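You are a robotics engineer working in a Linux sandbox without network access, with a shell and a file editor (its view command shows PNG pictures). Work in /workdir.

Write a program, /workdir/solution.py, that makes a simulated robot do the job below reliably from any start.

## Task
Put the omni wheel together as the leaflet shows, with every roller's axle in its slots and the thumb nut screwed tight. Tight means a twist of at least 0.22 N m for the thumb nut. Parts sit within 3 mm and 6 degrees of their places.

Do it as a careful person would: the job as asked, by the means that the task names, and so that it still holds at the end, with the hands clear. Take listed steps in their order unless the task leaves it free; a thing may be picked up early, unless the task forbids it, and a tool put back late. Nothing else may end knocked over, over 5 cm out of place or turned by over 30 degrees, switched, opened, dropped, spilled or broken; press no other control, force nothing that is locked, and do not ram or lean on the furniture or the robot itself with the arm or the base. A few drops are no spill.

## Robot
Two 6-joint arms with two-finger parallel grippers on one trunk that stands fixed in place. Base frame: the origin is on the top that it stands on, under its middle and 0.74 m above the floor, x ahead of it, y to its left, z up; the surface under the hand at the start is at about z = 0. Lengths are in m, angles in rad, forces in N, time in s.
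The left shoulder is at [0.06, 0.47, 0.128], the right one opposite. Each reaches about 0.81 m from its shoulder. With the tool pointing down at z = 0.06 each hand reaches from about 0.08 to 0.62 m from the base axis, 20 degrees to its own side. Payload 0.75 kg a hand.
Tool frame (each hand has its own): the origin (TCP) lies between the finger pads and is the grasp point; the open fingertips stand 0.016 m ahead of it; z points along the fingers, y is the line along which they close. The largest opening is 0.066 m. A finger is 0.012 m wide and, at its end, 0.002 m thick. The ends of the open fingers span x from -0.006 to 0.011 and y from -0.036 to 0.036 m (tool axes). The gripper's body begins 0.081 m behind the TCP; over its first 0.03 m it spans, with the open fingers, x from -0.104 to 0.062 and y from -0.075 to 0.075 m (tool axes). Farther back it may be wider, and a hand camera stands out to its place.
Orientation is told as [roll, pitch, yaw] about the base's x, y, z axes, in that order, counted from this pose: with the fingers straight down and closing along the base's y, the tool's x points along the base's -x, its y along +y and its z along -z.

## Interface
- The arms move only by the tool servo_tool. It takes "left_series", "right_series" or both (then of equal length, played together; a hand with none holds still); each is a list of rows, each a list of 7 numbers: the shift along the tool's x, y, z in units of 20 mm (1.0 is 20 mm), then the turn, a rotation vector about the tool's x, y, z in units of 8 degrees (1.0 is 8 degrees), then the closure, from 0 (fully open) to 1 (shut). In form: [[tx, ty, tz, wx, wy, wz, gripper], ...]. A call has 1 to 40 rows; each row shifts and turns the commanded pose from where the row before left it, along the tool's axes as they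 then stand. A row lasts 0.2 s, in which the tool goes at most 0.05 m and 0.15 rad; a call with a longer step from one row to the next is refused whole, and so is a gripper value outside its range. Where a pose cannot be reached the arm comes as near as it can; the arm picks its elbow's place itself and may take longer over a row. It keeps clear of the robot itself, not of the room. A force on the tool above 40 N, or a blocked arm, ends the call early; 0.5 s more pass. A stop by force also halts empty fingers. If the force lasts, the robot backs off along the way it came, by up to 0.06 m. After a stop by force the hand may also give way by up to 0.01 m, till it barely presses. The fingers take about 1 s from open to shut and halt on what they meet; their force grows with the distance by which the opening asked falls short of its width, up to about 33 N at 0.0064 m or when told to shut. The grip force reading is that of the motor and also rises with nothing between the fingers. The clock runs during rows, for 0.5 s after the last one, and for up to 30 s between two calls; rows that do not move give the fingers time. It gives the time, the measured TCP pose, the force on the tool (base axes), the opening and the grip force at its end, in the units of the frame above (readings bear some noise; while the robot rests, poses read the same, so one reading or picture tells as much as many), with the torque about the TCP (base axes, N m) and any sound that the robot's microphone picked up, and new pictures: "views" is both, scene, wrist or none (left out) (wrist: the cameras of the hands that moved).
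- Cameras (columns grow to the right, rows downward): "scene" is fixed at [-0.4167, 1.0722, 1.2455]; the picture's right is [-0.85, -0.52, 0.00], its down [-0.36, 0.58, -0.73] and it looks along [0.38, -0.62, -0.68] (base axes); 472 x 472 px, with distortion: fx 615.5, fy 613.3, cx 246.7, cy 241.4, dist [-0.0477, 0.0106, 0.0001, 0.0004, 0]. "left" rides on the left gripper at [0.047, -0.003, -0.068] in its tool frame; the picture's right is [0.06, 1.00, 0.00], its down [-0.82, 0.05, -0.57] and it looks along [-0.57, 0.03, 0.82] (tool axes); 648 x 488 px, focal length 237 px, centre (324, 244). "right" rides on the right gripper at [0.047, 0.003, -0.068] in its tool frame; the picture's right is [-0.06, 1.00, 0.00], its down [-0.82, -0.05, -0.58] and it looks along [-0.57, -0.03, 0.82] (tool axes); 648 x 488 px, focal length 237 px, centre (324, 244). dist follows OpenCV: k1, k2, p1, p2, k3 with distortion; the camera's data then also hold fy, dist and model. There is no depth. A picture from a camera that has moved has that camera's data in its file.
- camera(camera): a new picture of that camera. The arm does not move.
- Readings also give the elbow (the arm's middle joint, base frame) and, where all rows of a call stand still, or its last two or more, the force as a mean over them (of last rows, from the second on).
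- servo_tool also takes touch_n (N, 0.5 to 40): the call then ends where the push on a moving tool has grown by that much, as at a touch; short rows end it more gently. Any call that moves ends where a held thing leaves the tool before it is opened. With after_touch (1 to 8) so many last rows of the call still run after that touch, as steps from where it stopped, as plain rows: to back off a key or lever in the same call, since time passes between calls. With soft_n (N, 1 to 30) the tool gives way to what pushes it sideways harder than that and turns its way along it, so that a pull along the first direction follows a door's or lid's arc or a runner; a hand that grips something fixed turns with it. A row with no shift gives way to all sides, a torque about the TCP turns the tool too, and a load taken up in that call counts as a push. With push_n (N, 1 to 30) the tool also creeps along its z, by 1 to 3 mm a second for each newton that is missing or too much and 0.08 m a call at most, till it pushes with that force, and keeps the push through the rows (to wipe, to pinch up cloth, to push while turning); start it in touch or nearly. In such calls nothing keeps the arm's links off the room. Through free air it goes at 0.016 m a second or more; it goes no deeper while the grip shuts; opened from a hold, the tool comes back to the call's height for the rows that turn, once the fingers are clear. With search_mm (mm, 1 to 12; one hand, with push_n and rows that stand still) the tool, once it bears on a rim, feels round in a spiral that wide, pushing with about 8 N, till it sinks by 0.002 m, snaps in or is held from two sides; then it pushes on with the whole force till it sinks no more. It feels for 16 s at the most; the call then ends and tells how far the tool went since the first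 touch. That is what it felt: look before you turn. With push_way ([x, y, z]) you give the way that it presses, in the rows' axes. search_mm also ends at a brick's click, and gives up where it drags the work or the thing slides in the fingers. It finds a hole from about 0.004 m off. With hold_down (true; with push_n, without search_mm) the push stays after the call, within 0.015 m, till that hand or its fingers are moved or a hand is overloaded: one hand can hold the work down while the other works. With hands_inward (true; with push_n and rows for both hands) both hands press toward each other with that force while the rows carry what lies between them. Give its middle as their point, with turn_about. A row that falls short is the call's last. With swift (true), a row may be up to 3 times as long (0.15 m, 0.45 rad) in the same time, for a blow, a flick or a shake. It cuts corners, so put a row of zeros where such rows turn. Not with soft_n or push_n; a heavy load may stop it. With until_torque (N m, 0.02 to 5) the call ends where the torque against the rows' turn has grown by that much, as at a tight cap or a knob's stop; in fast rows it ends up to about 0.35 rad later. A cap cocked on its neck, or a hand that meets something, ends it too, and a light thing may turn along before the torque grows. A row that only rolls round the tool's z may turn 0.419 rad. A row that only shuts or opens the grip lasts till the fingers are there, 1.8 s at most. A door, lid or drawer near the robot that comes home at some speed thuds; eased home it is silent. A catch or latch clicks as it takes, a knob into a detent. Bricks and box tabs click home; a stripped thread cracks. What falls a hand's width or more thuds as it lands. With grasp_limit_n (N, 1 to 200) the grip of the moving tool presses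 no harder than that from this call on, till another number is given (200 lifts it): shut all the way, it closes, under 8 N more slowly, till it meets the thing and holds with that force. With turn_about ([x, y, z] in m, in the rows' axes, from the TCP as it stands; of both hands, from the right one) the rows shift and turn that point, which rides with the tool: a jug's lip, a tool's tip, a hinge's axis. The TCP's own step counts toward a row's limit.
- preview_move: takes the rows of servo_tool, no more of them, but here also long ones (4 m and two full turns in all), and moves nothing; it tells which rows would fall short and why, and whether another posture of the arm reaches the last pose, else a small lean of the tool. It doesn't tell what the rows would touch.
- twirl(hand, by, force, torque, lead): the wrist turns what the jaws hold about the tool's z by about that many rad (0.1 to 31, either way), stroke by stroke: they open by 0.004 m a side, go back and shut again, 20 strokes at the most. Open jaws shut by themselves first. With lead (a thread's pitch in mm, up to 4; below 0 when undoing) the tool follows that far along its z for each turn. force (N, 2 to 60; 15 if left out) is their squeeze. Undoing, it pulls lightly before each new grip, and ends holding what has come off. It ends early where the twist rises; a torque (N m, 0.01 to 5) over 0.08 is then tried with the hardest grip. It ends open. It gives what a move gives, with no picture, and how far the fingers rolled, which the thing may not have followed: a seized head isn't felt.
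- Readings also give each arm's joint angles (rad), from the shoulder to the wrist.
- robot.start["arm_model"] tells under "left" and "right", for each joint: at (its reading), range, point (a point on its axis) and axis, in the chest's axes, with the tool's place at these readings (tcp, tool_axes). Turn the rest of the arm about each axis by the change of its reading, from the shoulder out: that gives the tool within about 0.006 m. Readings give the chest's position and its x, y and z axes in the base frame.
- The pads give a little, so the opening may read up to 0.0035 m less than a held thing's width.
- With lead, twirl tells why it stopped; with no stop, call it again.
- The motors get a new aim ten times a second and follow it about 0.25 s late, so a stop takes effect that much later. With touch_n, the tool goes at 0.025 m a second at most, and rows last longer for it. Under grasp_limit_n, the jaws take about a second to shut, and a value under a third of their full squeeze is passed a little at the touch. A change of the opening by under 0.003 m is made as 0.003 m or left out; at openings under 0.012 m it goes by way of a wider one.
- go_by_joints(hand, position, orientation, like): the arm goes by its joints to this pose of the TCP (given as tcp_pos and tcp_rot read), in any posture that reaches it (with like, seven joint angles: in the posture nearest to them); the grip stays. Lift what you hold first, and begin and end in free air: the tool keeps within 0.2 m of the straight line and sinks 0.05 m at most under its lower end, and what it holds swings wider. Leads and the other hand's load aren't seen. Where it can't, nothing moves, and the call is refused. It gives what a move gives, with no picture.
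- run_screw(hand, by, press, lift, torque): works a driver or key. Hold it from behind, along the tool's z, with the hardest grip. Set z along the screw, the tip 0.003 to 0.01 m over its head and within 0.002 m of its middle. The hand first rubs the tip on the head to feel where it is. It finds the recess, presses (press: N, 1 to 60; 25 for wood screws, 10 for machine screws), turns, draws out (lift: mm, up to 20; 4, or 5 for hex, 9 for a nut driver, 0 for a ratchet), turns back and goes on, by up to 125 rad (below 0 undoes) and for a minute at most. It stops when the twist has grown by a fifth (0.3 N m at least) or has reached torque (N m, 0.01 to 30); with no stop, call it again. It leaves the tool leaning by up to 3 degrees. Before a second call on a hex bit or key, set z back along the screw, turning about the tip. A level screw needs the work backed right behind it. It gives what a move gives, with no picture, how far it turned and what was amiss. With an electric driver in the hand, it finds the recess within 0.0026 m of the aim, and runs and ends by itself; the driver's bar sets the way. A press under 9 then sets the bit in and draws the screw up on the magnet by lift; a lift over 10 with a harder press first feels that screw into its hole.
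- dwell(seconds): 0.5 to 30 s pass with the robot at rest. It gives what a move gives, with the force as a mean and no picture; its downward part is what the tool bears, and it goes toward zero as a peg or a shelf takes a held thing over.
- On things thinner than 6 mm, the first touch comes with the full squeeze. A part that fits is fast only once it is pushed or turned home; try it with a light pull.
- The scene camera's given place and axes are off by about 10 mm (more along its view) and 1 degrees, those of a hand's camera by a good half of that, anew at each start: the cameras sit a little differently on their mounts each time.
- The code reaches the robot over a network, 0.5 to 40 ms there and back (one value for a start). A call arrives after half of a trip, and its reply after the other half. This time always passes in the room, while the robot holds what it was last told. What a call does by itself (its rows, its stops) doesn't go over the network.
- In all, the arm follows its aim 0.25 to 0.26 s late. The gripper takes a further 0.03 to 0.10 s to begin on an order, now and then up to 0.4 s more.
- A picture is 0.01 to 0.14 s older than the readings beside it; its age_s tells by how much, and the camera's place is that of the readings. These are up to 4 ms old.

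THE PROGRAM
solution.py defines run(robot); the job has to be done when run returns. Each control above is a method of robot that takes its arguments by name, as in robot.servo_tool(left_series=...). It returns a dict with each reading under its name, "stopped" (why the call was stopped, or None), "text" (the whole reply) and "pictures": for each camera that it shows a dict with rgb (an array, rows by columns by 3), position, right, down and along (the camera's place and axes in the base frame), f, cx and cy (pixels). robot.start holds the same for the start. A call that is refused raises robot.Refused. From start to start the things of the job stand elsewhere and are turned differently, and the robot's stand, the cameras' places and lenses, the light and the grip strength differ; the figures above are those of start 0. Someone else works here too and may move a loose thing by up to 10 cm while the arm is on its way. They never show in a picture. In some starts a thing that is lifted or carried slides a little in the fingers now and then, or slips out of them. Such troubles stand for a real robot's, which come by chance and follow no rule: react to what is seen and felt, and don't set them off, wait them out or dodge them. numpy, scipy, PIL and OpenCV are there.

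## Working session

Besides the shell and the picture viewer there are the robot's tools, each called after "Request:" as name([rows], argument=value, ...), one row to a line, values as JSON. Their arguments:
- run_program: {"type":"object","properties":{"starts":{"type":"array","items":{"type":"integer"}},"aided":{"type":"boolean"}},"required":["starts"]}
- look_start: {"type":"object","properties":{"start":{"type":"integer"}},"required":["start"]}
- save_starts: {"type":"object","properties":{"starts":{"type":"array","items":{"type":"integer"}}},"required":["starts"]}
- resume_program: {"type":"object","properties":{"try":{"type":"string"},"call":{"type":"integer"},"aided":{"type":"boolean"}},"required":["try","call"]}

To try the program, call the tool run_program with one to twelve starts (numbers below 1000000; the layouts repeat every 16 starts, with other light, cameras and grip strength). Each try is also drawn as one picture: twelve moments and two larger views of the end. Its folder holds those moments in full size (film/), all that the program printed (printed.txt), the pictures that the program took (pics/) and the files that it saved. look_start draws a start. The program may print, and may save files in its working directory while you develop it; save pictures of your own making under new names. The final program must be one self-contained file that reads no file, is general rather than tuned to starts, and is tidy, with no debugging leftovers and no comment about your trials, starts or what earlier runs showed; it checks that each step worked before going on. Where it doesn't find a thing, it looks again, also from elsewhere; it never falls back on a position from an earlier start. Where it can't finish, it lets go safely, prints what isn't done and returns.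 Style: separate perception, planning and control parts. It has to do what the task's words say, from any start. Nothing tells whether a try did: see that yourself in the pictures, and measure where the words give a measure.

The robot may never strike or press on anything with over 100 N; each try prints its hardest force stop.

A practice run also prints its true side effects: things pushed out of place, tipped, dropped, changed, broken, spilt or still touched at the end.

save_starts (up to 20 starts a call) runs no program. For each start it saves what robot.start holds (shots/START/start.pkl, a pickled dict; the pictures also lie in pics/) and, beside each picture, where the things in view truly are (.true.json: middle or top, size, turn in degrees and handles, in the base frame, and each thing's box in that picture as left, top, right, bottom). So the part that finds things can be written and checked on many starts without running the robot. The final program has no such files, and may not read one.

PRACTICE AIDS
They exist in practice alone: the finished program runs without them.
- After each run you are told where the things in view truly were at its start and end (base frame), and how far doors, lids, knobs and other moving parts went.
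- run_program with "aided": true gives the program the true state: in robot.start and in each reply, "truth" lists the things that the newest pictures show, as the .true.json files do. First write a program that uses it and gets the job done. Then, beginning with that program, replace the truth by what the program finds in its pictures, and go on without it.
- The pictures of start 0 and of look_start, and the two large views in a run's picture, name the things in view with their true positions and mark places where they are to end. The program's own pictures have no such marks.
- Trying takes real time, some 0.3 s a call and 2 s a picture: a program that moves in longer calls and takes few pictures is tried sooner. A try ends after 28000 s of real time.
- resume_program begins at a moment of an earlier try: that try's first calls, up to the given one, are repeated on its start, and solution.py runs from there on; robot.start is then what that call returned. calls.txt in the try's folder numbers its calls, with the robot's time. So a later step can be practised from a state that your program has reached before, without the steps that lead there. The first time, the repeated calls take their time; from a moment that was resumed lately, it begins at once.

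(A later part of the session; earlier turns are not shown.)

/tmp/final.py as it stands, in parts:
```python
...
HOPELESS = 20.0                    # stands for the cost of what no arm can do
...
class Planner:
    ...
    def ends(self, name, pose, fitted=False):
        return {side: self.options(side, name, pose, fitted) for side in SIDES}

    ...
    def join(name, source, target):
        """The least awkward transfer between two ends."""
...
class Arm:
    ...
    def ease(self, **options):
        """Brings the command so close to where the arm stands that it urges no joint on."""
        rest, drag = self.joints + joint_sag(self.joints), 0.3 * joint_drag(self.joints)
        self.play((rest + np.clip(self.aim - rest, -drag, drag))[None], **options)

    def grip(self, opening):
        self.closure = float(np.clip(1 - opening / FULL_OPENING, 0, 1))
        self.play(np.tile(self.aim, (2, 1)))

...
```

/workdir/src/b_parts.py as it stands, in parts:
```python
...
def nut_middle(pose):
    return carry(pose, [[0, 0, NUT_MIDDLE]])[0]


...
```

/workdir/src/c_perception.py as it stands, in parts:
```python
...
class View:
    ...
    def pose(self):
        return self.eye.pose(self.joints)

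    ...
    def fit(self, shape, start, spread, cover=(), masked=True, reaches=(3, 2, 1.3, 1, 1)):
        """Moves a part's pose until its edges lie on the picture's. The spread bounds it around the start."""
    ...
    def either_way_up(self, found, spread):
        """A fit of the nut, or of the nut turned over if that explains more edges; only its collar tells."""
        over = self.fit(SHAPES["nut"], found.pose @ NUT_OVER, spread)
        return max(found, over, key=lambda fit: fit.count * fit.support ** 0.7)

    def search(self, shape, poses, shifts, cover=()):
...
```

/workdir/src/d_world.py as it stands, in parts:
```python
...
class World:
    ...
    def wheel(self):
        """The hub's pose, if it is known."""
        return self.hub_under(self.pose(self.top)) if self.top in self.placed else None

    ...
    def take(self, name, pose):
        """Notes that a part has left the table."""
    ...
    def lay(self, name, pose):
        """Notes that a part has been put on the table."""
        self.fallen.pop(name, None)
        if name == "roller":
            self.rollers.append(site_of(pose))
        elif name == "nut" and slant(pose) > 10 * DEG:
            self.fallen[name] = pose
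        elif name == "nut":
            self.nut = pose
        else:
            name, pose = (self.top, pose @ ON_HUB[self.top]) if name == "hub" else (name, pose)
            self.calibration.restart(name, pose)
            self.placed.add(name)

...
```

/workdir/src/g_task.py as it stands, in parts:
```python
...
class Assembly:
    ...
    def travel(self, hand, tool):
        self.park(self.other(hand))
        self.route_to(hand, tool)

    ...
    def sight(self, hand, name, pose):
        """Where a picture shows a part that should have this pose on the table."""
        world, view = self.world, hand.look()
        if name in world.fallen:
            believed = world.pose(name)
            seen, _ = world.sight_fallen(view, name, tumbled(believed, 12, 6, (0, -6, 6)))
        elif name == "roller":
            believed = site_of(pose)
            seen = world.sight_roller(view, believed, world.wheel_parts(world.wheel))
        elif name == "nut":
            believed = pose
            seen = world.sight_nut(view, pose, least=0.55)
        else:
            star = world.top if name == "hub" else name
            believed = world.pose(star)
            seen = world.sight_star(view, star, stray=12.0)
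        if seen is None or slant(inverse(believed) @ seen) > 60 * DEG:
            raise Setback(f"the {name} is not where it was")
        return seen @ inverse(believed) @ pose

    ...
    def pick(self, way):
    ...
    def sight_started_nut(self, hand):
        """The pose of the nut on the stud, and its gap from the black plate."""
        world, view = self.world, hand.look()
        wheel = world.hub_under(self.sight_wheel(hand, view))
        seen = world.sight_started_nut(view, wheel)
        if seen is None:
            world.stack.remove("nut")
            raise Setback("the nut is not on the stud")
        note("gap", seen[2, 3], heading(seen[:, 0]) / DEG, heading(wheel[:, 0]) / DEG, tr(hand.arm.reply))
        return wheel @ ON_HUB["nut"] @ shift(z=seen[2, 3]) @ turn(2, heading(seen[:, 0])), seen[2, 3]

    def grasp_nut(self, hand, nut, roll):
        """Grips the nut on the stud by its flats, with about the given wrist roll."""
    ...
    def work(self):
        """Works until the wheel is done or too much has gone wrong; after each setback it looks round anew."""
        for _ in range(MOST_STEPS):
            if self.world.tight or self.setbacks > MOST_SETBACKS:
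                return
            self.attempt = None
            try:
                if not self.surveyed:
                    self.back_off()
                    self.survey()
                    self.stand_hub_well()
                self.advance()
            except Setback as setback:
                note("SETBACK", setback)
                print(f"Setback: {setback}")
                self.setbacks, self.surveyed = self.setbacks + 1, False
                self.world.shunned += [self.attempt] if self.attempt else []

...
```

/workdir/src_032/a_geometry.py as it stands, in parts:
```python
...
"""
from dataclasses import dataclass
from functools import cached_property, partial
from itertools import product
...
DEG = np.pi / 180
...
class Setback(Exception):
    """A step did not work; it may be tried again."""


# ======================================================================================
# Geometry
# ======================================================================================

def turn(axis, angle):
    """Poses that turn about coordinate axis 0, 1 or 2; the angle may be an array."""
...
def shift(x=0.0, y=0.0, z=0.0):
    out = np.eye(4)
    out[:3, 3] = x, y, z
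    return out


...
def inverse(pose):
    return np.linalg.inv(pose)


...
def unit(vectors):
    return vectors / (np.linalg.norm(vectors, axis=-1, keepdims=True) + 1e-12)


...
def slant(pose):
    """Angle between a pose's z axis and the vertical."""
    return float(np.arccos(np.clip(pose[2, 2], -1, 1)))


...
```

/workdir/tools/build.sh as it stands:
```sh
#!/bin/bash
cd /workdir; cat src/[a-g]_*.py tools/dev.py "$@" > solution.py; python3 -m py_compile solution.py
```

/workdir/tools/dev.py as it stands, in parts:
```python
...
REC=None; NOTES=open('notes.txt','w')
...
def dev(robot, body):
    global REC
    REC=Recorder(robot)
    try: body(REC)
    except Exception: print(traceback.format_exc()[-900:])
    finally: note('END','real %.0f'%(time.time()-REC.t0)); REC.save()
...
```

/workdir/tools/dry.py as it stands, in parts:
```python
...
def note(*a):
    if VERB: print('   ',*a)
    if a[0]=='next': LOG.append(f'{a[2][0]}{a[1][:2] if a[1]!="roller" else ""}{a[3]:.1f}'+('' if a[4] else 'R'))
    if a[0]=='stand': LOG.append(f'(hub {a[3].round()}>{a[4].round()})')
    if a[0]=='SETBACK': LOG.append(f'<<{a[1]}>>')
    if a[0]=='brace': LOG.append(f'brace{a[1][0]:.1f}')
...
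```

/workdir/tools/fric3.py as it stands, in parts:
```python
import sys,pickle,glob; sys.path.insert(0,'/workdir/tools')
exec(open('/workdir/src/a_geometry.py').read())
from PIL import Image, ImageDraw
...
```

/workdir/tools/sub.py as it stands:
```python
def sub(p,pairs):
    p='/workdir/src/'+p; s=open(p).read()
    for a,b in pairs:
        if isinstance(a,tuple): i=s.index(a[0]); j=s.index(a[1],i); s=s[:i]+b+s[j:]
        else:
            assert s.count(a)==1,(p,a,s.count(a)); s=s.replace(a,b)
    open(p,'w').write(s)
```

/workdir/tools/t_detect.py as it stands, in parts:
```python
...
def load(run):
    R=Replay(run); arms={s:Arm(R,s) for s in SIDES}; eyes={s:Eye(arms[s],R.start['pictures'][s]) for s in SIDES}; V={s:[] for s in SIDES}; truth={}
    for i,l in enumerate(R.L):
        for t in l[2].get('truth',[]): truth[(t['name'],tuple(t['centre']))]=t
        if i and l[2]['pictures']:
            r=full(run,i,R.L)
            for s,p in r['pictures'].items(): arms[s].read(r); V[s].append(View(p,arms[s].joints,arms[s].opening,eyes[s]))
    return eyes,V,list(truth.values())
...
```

```bash
cd /workdir/runs/033_start211; grep -v " star \| roller " notes.txt | awk '!(($3=="nut"||$3=="fallen") && $NF ~ /^0\.[0-5]/)' | cut -c1-150 | head -90
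```

```text
18 813s nut  0.70/109
18 813s nut  0.67/105
18 813s nut  0.79/86
18 813s nut  0.61/94
18 813s survey [] set()
18 813s fallen parts {}
18 813s next nut right 0.68 False
20 823s nut  0.89/130
20 823s SETBACK the nut is not where it was
39 866s nut  0.68/106
39 866s nut  0.66/103
39 866s nut  0.64/101
39 866s nut  0.69/107
39 866s survey [] set()
39 866s fallen parts {'nut': array([[   1. ,   -0.2,   -0. ,  293. ],
       [  -0.2,   -1. ,   -0. , -337.5],
       [   0. ,    0. ,   -1. ,   14. ],
       [   0. ,    0. ,    0. ,    1. ]])}
41 878s fallen nut 0.79/112
41 878s rescue nut right 4.78 [ 293.1 -337.9   14.4] 179.77
43 882s fallen nut 0.80/113
47 889s pick nut [0.  0.1 0.2]deg [ 0.  -0.3  1. ]
51 901s load nut 0.92/92
56 910s fallen nut 0.87/122
59 929s fallen nut 0.88/79
59 929s rescue nut right 4.74 [ 342.9 -285.1   15.5] 88.17
61 932s fallen nut 0.89/79
69 942s pick nut [0.1 0.1 0.1]deg [-0.1  0.4  0.6]
73 955s load nut 1.00/58
78 963s nut  0.86/77
98 1012s nut  0.85/91
98 1012s nut  0.86/93
98 1012s survey [] set()
98 1012s fallen parts {}
98 1012s next nut right 0.90 False
100 1022s nut  0.89/71
103 1027s pick nut [0.3 0.4 0. ]deg [ 0.8 -0.3  0.3]
107 1037s load nut 0.68/40
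115 1048s nut  0.97/62
115 1048s next nut left 0.63 True
118 1062s nut  0.77/79
122 1068s pick nut [0.  0.6 0.2]deg [ 0.3 -0.5  0.5]
126 1080s load nut 0.91/69
126 1080s slid [ 0.3 -0.2  0.3]deg [0.5 1.4 0.7]
126 1080s nut in hand [-1.3  0.2 20. ] 0.85
132 1087s over [-0.2  0.5 15. ]
133 1088s down [ 0.4 -0.  12.8]
134 1089s down [ 0.  -0.  11.8]
135 1090s down [-0.5  0.6 11.4]
136 1096s stroke [-0.5  0.2  6.6] F [  6.  -10.4  16.7] T [0.57, 0.13, 0.05] roll -2.36 w 0.03 None 
140 1099s started nut  0.85/85
140 1099s gap 7.01 25.10 -3.42 []
142 1106s at nut [ 0.1  0.  -0.1]deg [ 0.1 -0.4  0.5]
145 1113s stroke F [0.  0.3 4.9] T [-0.1, -0.04, 0.08] roll -2.33 w 0.03 None 
148 1116s started nut  0.86/86
148 1116s gap 5.98 -0.12 -6.97 []
155 1128s at nut [-0.2 -0.3 -0. ]deg [-0.  -0.2  0.4]
158 1134s stroke F [-5.6 10.4  1. ] T [-0.39, -0.06, 0.12] roll -2.31 w 0.03 None 
161 1137s started nut  0.82/82
161 1137s gap 5.12 0.09 -7.17 []
163 1143s at nut [ 0.1 -0.  -0. ]deg [-0.6 -0.5 -0.7]
166 1150s stroke F [-1.7  1.3  6.6] T [0.16, 0.28, 0.1] roll -2.31 w 0.03 None 
169 1153s started nut  0.79/79
169 1153s gap 4.12 2.59 -8.37 []
172 1160s at nut [-0.1 -0.1  0. ]deg [-0.2 -0.   0.9]
175 1169s stroke F [-1.3  1.3 10.4] T [0.28, 0.01, 0.03] roll -2.29 w 0.03 None 
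178 1172s started nut  0.84/84
178 1172s gap 3.27 6.13 -11.46 []
180 1178s at nut [-0.2  0.  -0.1]deg [-0.5  0.7  0.2]
183 1185s stroke F [ 2.  -5.7 10.2] T [0.43, 0.17, 0.05] roll -2.28 w 0.03 None 
186 1188s started nut  0.88/88
186 1188s gap 2.28 7.16 -11.76 []
191 1197s at nut [-0.2  0.   0.1]deg [0.4 0.4 0.1]
194 1210s stroke F [ 0.6 -1.9 15.1] T [0.48, 0.33, 0.12] roll -2.26 w 0.03 None 
197 1213s started nut  0.80/80
197 1213s gap 1.42 7.89 -11.67 []
200 1219s at nut [-0.1  0.1  0.2]deg [-0.5  0.1  0.3]
203 1226s stroke F [  4.6 -11.7  14. ] T [0.69, 0.24, 0.06] roll -1.25 w 0.03 None 
206 1229s started nut  0.86/86
206 1229s gap 0.87 6.98 -12.78 []
206 1229s brace [  2.5 271.   -2.4]
211 1237s friction 0.03
218 1247s at nut [ 0.3  0.2 -0.2]deg [ 0.3 -0.9 -0.3]
224 1266s brace at [0.2 0.5 1.7]
225 1270s braced [2.  7.1 1.3] F [-0.3  2.6 15.9] T [-0.02, -0.29, -0.35] roll -1.73 w 0.00 None 
228 1272s started nut  0.82/82
228 1272s gap 1.02 6.64 -12.58 []
230 1276s at nut [-0.1 -0.2  0. ]deg [-0.5  0.7  0.8]
233 1279s twist 5.00 0.04 32.00 [] 
234 1281s twist 17.00 0.01 32.00 [] 
```

View /workdir/runs/033_start211/film.png

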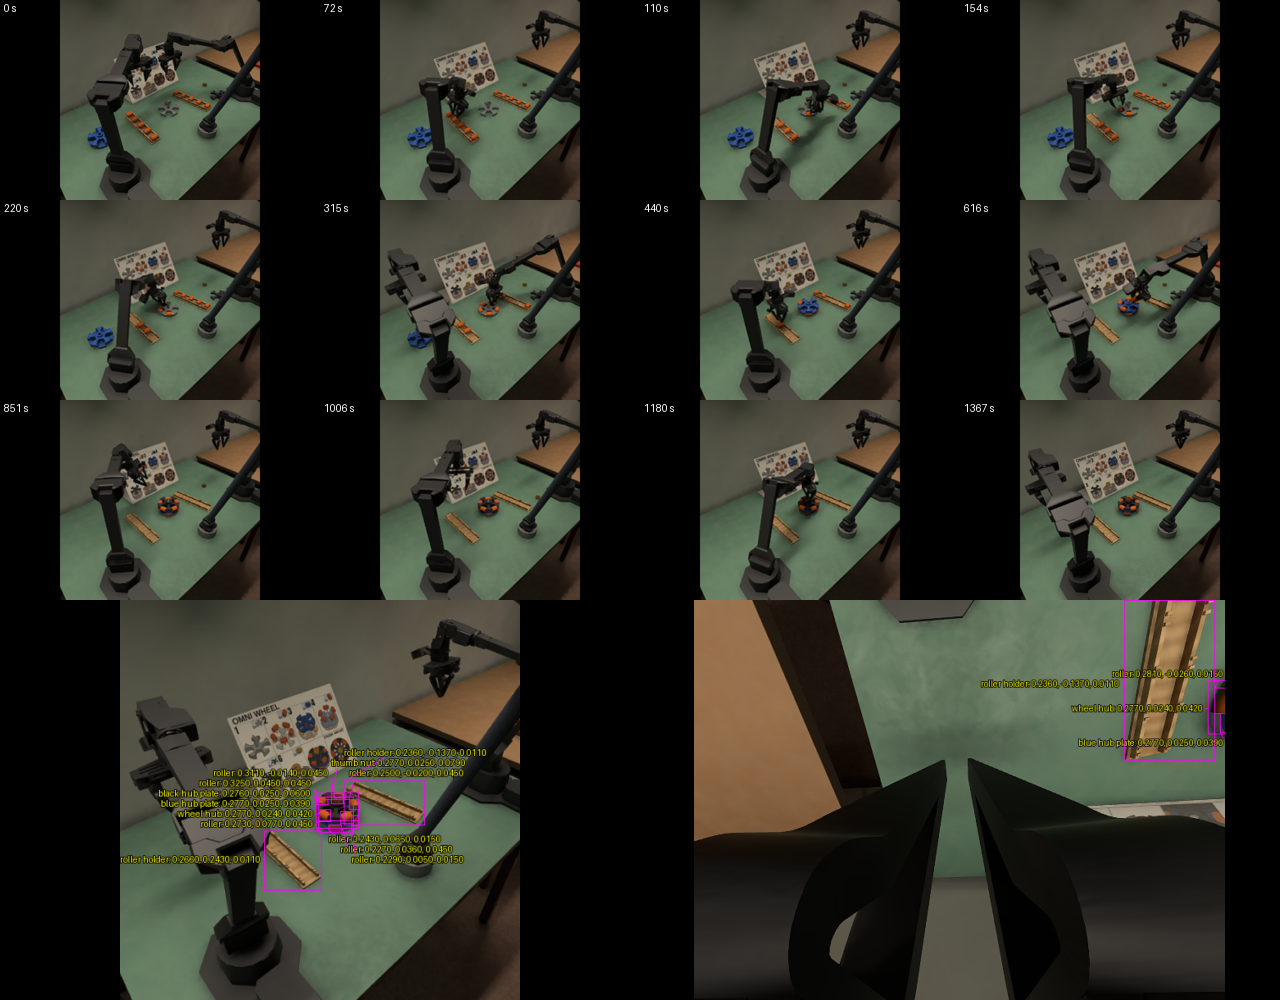

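```bash
cd /workdir/tools; cat > e_tmp.py <<'E'
from sub import sub
sub('a_geometry.py',[("from dataclasses import dataclass\n","from dataclasses import dataclass, replace\n"),
('''    """A step did not work; it may be tried again."""
''','''    """A step did not work; it may be tried again."""


class Correction(Setback):
    """A close look has shown that a part lies otherwise than the step was planned for."""
''')])
sub('c_perception.py',[("""        return max(found, over, key=lambda fit: fit.count * fit.support ** 0.7)
""","""        better = max(found, over, key=lambda fit: fit.count * fit.support ** 0.7)
        return replace(better, support=max(found.support, over.support))
""")])
sub('g_task.py',[("""        if seen is None or slant(inverse(believed) @ seen) > 60 * DEG:
            raise Setback(f"the {name} is not where it was")
""","""        if seen is None:
            raise Setback(f"the {name} is not where it was")
        if name == "nut" and slant(inverse(believed) @ seen) > 90 * DEG:
            world.take(name, believed)
            world.lay(name, seen)
            raise Correction("the nut lies the other way up")
"""),
("self.setbacks, self.surveyed = self.setbacks + 1, False","self.setbacks, self.surveyed = self.setbacks + 1, isinstance(setback, Correction)")])
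sub('d_world.py',[("""        elif name == "nut" and slant(pose) > 10 * DEG:""","""        elif name == "nut" and (slant(pose) > 10 * DEG or pose[2, 3] > 10):""")])
E
python3 e_tmp.py
cat > p_nutdrop.py <<'E'

# practice only: drops the nut on purpose, tilted, to exercise the recovery
_next=Assembly.next_transfer; DROPS=[]; RNG=None
def truth_nut(job):
    return [(np.array(t['centre'])*1000,t.get('tilt')) for h in job.hands.values() for t in h.arm.reply.get('truth',[]) if t['name']=='thumb nut'][:1]
def next_transfer(s,name):
    if name!='nut' or not DROPS: return _next(s,name)
    angle,share=DROPS.pop(0); w=s.world; P=s.planner; src=P.ends('nut',w.pose('nut'))
    far=w.wheel[:2,3]+unit(w.nut[:2,3]-w.wheel[:2,3])*260; xy=far+(w.wheel[:2,3]-far)*share+RNG.normal(0,8,2); xy[0]=np.clip(xy[0],170,370)
    ways=[P.join('nut',src,P.ends('nut',shift(*xy,112)@turn(2,h*30*DEG)@turn(1,a*DEG)@shift(z=-9))) for a in (angle,angle-10,angle-30,0) for h in range(12)]
    way=min(enumerate(ways),key=lambda x:x[1].cost+3*(x[0]//12))[1]
    if way.cost>=HOPELESS: note('NO DROP'); return _next(s,name)
    hand=s.pick(way); s.travel(hand,way.target@inverse(hand.load.pose))
    note('DROP',nut_middle(hand.held),slant(hand.held)/DEG,'wheel',w.wheel[:2,3]); hand.arm.grip(50); hand.load=None; hand.arm.ease(); s.setbacks-=1; s.attempt=None
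    raise Setback('dropped on purpose')
Assembly.next_transfer=next_transfer
_survey=Assembly.survey
def survey(s):
    _survey(s); p=s.world.pose('nut'); note('NUT',None if p is None else (nut_middle(p),round(slant(p)/DEG)),'true',[t for e in REC.log[-40:] for t in [(np.array(x['centre'])*1000,x.get('tilt')) for x in e[2].get('truth',[]) if x['name']=='thumb nut']][-1:])
Assembly.survey=survey
def run(robot):
    global RNG
    RNG=np.random.default_rng(int(1e4*sum(robot.start['left_tcp_pos'])))
    DROPS[:]=[(100,RNG.uniform(0,.6)),(RNG.uniform(30,100),RNG.uniform(.7,1.)),(RNG.uniform(60,100),RNG.uniform(.1,.9))]
    dev(robot,real_run)
E
python3 final.py /tmp/final.py; cat dry.py | head -50
```

```text
2313 lines
# kinematic dry run of the whole job: ideal arms, ideal sight
import sys,time,pickle,json,glob,traceback,warnings
for f in sorted(glob.glob('/workdir/src/[a-g]_*.py')): exec(compile(open(f).read(),f,'exec'))
np.set_printoptions(precision=2,suppress=True,linewidth=200)
LOG=[]; VERB=False
def note(*a):
    if VERB: print('   ',*a)
    if a[0]=='next': LOG.append(f'{a[2][0]}{a[1][:2] if a[1]!="roller" else ""}{a[3]:.1f}'+('' if a[4] else 'R'))
    if a[0]=='stand': LOG.append(f'(hub {a[3].round()}>{a[4].round()})')
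    if a[0]=='SETBACK': LOG.append(f'<<{a[1]}>>')
    if a[0]=='brace': LOG.append(f'brace{a[1][0]:.1f}')
def watch(*a): pass
def brief(*a): return ['']
def tr(*a): return []
_print=print
S={}
def follow(s,path,speed=0,**k):
    assert np.isfinite(path).all()
    S['elbow']=min(S['elbow'],path[:,2].min()); s.joints=path[-1].copy()
    J=S['job']
    if J.world.leaflet is not None:
        T=J.eyes[s.side].tool(path); r=J.planner.body_room(T).min()
        if r<S['room']: S['room']=r; S['where']=(len(LOG),T[J.planner.body_room(T).argmin()][:3,3].round())
def settle(s,goal,gauge,tries=0):
    assert np.isfinite(goal).all()
    S['fine']=min(S['fine'],goal[2]); s.joints=goal.copy(); return True
def roll(s,a,pace=0,**k):
    s.joints=s.joints+[0,0,0,0,0,a]; assert abs(s.joints[5])<3.1,s.joints
    if 'push_n' in k: S['gap']-=a/2/np.pi*PITCH
    return .4 if s.closure>.9 else 0
def grip(s,o): s.closure=1-o/66; s.opening=max(o,30)
Arm.follow,Arm.settle,Arm.roll,Arm.grip=follow,settle,roll,grip
Arm.anchor=Arm.ease=Arm.press=lambda *a,**k:None
Hand.look=lambda s,**k:None; Hand.holds=lambda s,n:True
def jit(mm,deg): return twisted(np.r_[0,0,RNG.normal()*deg*DEG,RNG.normal(size=2)*mm,0])
World.sight_star=lambda s,v,name,*a,**k:s.pose(name)
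World.sight_roller=lambda s,v,site,*a,**k:site@(jit(2,1.5) if 'swings' not in k else np.eye(4))
World.sight_nut=lambda s,v,p,*a,**k:p@jit(2,5)
def sight_load(s,v,load):
    if getattr(load,'seen',0): return load.pose
    load.seen=1; return twisted(RNG.normal(size=6)*[.005,.03 if load.name!='nut' else .005,.01,.6,.3,1])@load.pose
World.sight_load=sight_load
World.sight_started_nut=lambda s,v,h:shift(z=S['gap'])@turn(2,RNG.uniform(0,.5))
def layout(w,k,noise,moved):
    T={}
    for f in glob.glob(f'/workdir/shots/{k}/pics/*.true.json'):
        j=json.load(open(f)); j=j if isinstance(j,list) else j.get('things',j)
        for t in j: T[t['name'],tuple(t['centre'])]=t
    w.leaflet={4:shift(490,-23),9:shift(510,84),10:shift(518,-107),14:shift(503,-6),2:shift(530,60),8:shift(510,10),5:shift(515,0)}.get(k,shift(515,0))
    G=jit(4*noise,.6*noise)
```

```bash
cd /workdir/tools; (python3 dry.py "0,1,2,3,4,5,6,7" 1 > /tmp/d1.txt 2>&1 &  python3 dry.py "8,9,10,11,12,13,14,15" 1 > /tmp/d2.txt 2>&1; wait); cat /tmp/d1.txt /tmp/d2.txt | cut -c1-230; cd ..; tools/build.sh tools/p_nutdrop.py
```

```text
0 1 OK  elbow 0.99 fine 1.02 room 22  r1.0 r1.0 r1.3 l1.0 l1.2 lbl1.1 l0.5 l0.6 l1.1 r0.5 r0.5 rbl0.6 rnu0.9 brace2.3 34s
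1 1 OK  elbow 0.93 fine 1.03 room 21  (hub [323.  76.]>[230.  30.]) l0.9 l0.9 l1.0 r1.1 r1.0 lbl0.3 l0.4 l0.5 r0.6 r0.6 r0.7 rbl0.6 rnu1.1 brace1.9 31s
2 1 OK  elbow 1.02 fine 1.22 room 21  l0.9 l1.0 l1.0 r1.0 r1.0 lbl0.4 l0.6 l0.5 r0.5 r0.6 r0.7 rbl1.2 rnu1.1R lnu0.5 brace2.6 30s
3 1 OK  elbow 0.89 fine 0.96 room 23  l0.9 l0.9 l1.2 r1.0 r0.9 lbl0.4 l0.4 l0.5 r0.6 r0.5 r0.6 rbl1.3 rnu1.3 brace2.1 27s
4 1 OK  elbow 0.98 fine 1.16 room 16  (hub [391.  30.]>[ 110. -100.]) l1.5 l1.6 r1.0 r1.0 r2.2 rbl0.5 r0.9 l0.6 l1.4 l1.3 r1.9 rbl0.6 rnu0.4 brace2.4 33s
5 1 OK  elbow 0.94 fine 1.10 room 23  r1.0 r1.4 l1.0 l1.1 l1.0 lbl0.8 l0.6 l0.6 r0.5 r1.3 r1.3 rbl1.2 rnu1.0R lnu0.5 brace2.1 25s
6 1 OK  elbow 0.88 fine 1.05 room 22  (hub [137.  68.]>[240.  70.]) l1.0 l1.1 l1.1 r1.0 r1.1 lbl0.3 l0.8 l1.0 r0.9 r0.7 r0.9 rbl1.4 lnu1.0 brace2.7 24s
7 1 OK  elbow 0.95 fine 1.15 room 12  r1.1 r1.1 l1.1 l1.3 l2.2 lbl0.6 l0.5 l0.7 r0.5 r0.7 r0.9 rbl1.2 rnu1.4R lnu0.8 brace2.4 26s
8 1 OK  elbow 0.94 fine 0.98 room 21  l0.9 l1.2 r1.0 r1.0 r1.4 lbl1.5 l0.4 l0.7 l1.0 r0.4 r0.7 rbl0.6 rnu1.1 brace2.0 33s
9 1 OK  elbow 0.84 fine 0.87 room 22  l0.9 l0.9 l1.0 l1.0 r1.3 lbl0.3 l0.8 l0.8 l0.8 r0.8 r1.0 rbl2.4 lnu0.3 brace2.4 30s
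10 1 OK  elbow 1.08 fine 1.08 room 23  r0.9 r0.9 r1.0 r1.3 l2.2 lbl1.0R rbl0.5 r0.4 r0.7 r0.7 r1.0 l0.9 rbl0.6 rnu0.4 brace1.9 30s
11 1 OK  elbow 0.94 fine 1.11 room 22  (hub [163.  19.]>[250. -20.]) r0.9 r1.0 l1.0 l1.1 l1.3 lbl0.6 l0.5 l0.6 r0.5 r0.6 r0.6 rbl0.4 rnu0.4 brace2.6 27s
12 1 OK  elbow 0.87 fine 1.00 room 7  l0.9 l1.1 r1.0 r1.1 r2.8 lbl0.5 l0.6 l0.5 l0.7 r0.6 r0.6 rbl0.7 rnu1.0 brace2.0 24s
13 1 OK  elbow 1.15 fine 1.24 room 23  (hub [362. -23.]>[240. -10.]) r1.0 r1.0 r1.0 l1.1 l1.2 lbl0.5 l0.6 l0.6 l0.6 r0.5 r0.4 rbl0.6 rnu0.4 brace2.1 25s
14 1 OK  elbow 1.03 fine 1.07 room 2 (14, array([ 49., -85., 120.])) (hub [364.   5.]>[240.  20.]) l1.0 l1.0 l1.1 r0.9 r1.0 lbl0.4 l0.6 l0.6 r0.5 r0.6 r0.6 rbl0.6 rnu2.9 brace2.1 25s
15 1 OK  elbow 0.85 fine 0.94 room 23  r1.0 r1.0 r1.3 l1.0 l1.5 lbl1.3 l0.5 l0.5 l1.1 r0.5 r0.6 rbl0.9 rnu1.4 brace2.4 24s
```

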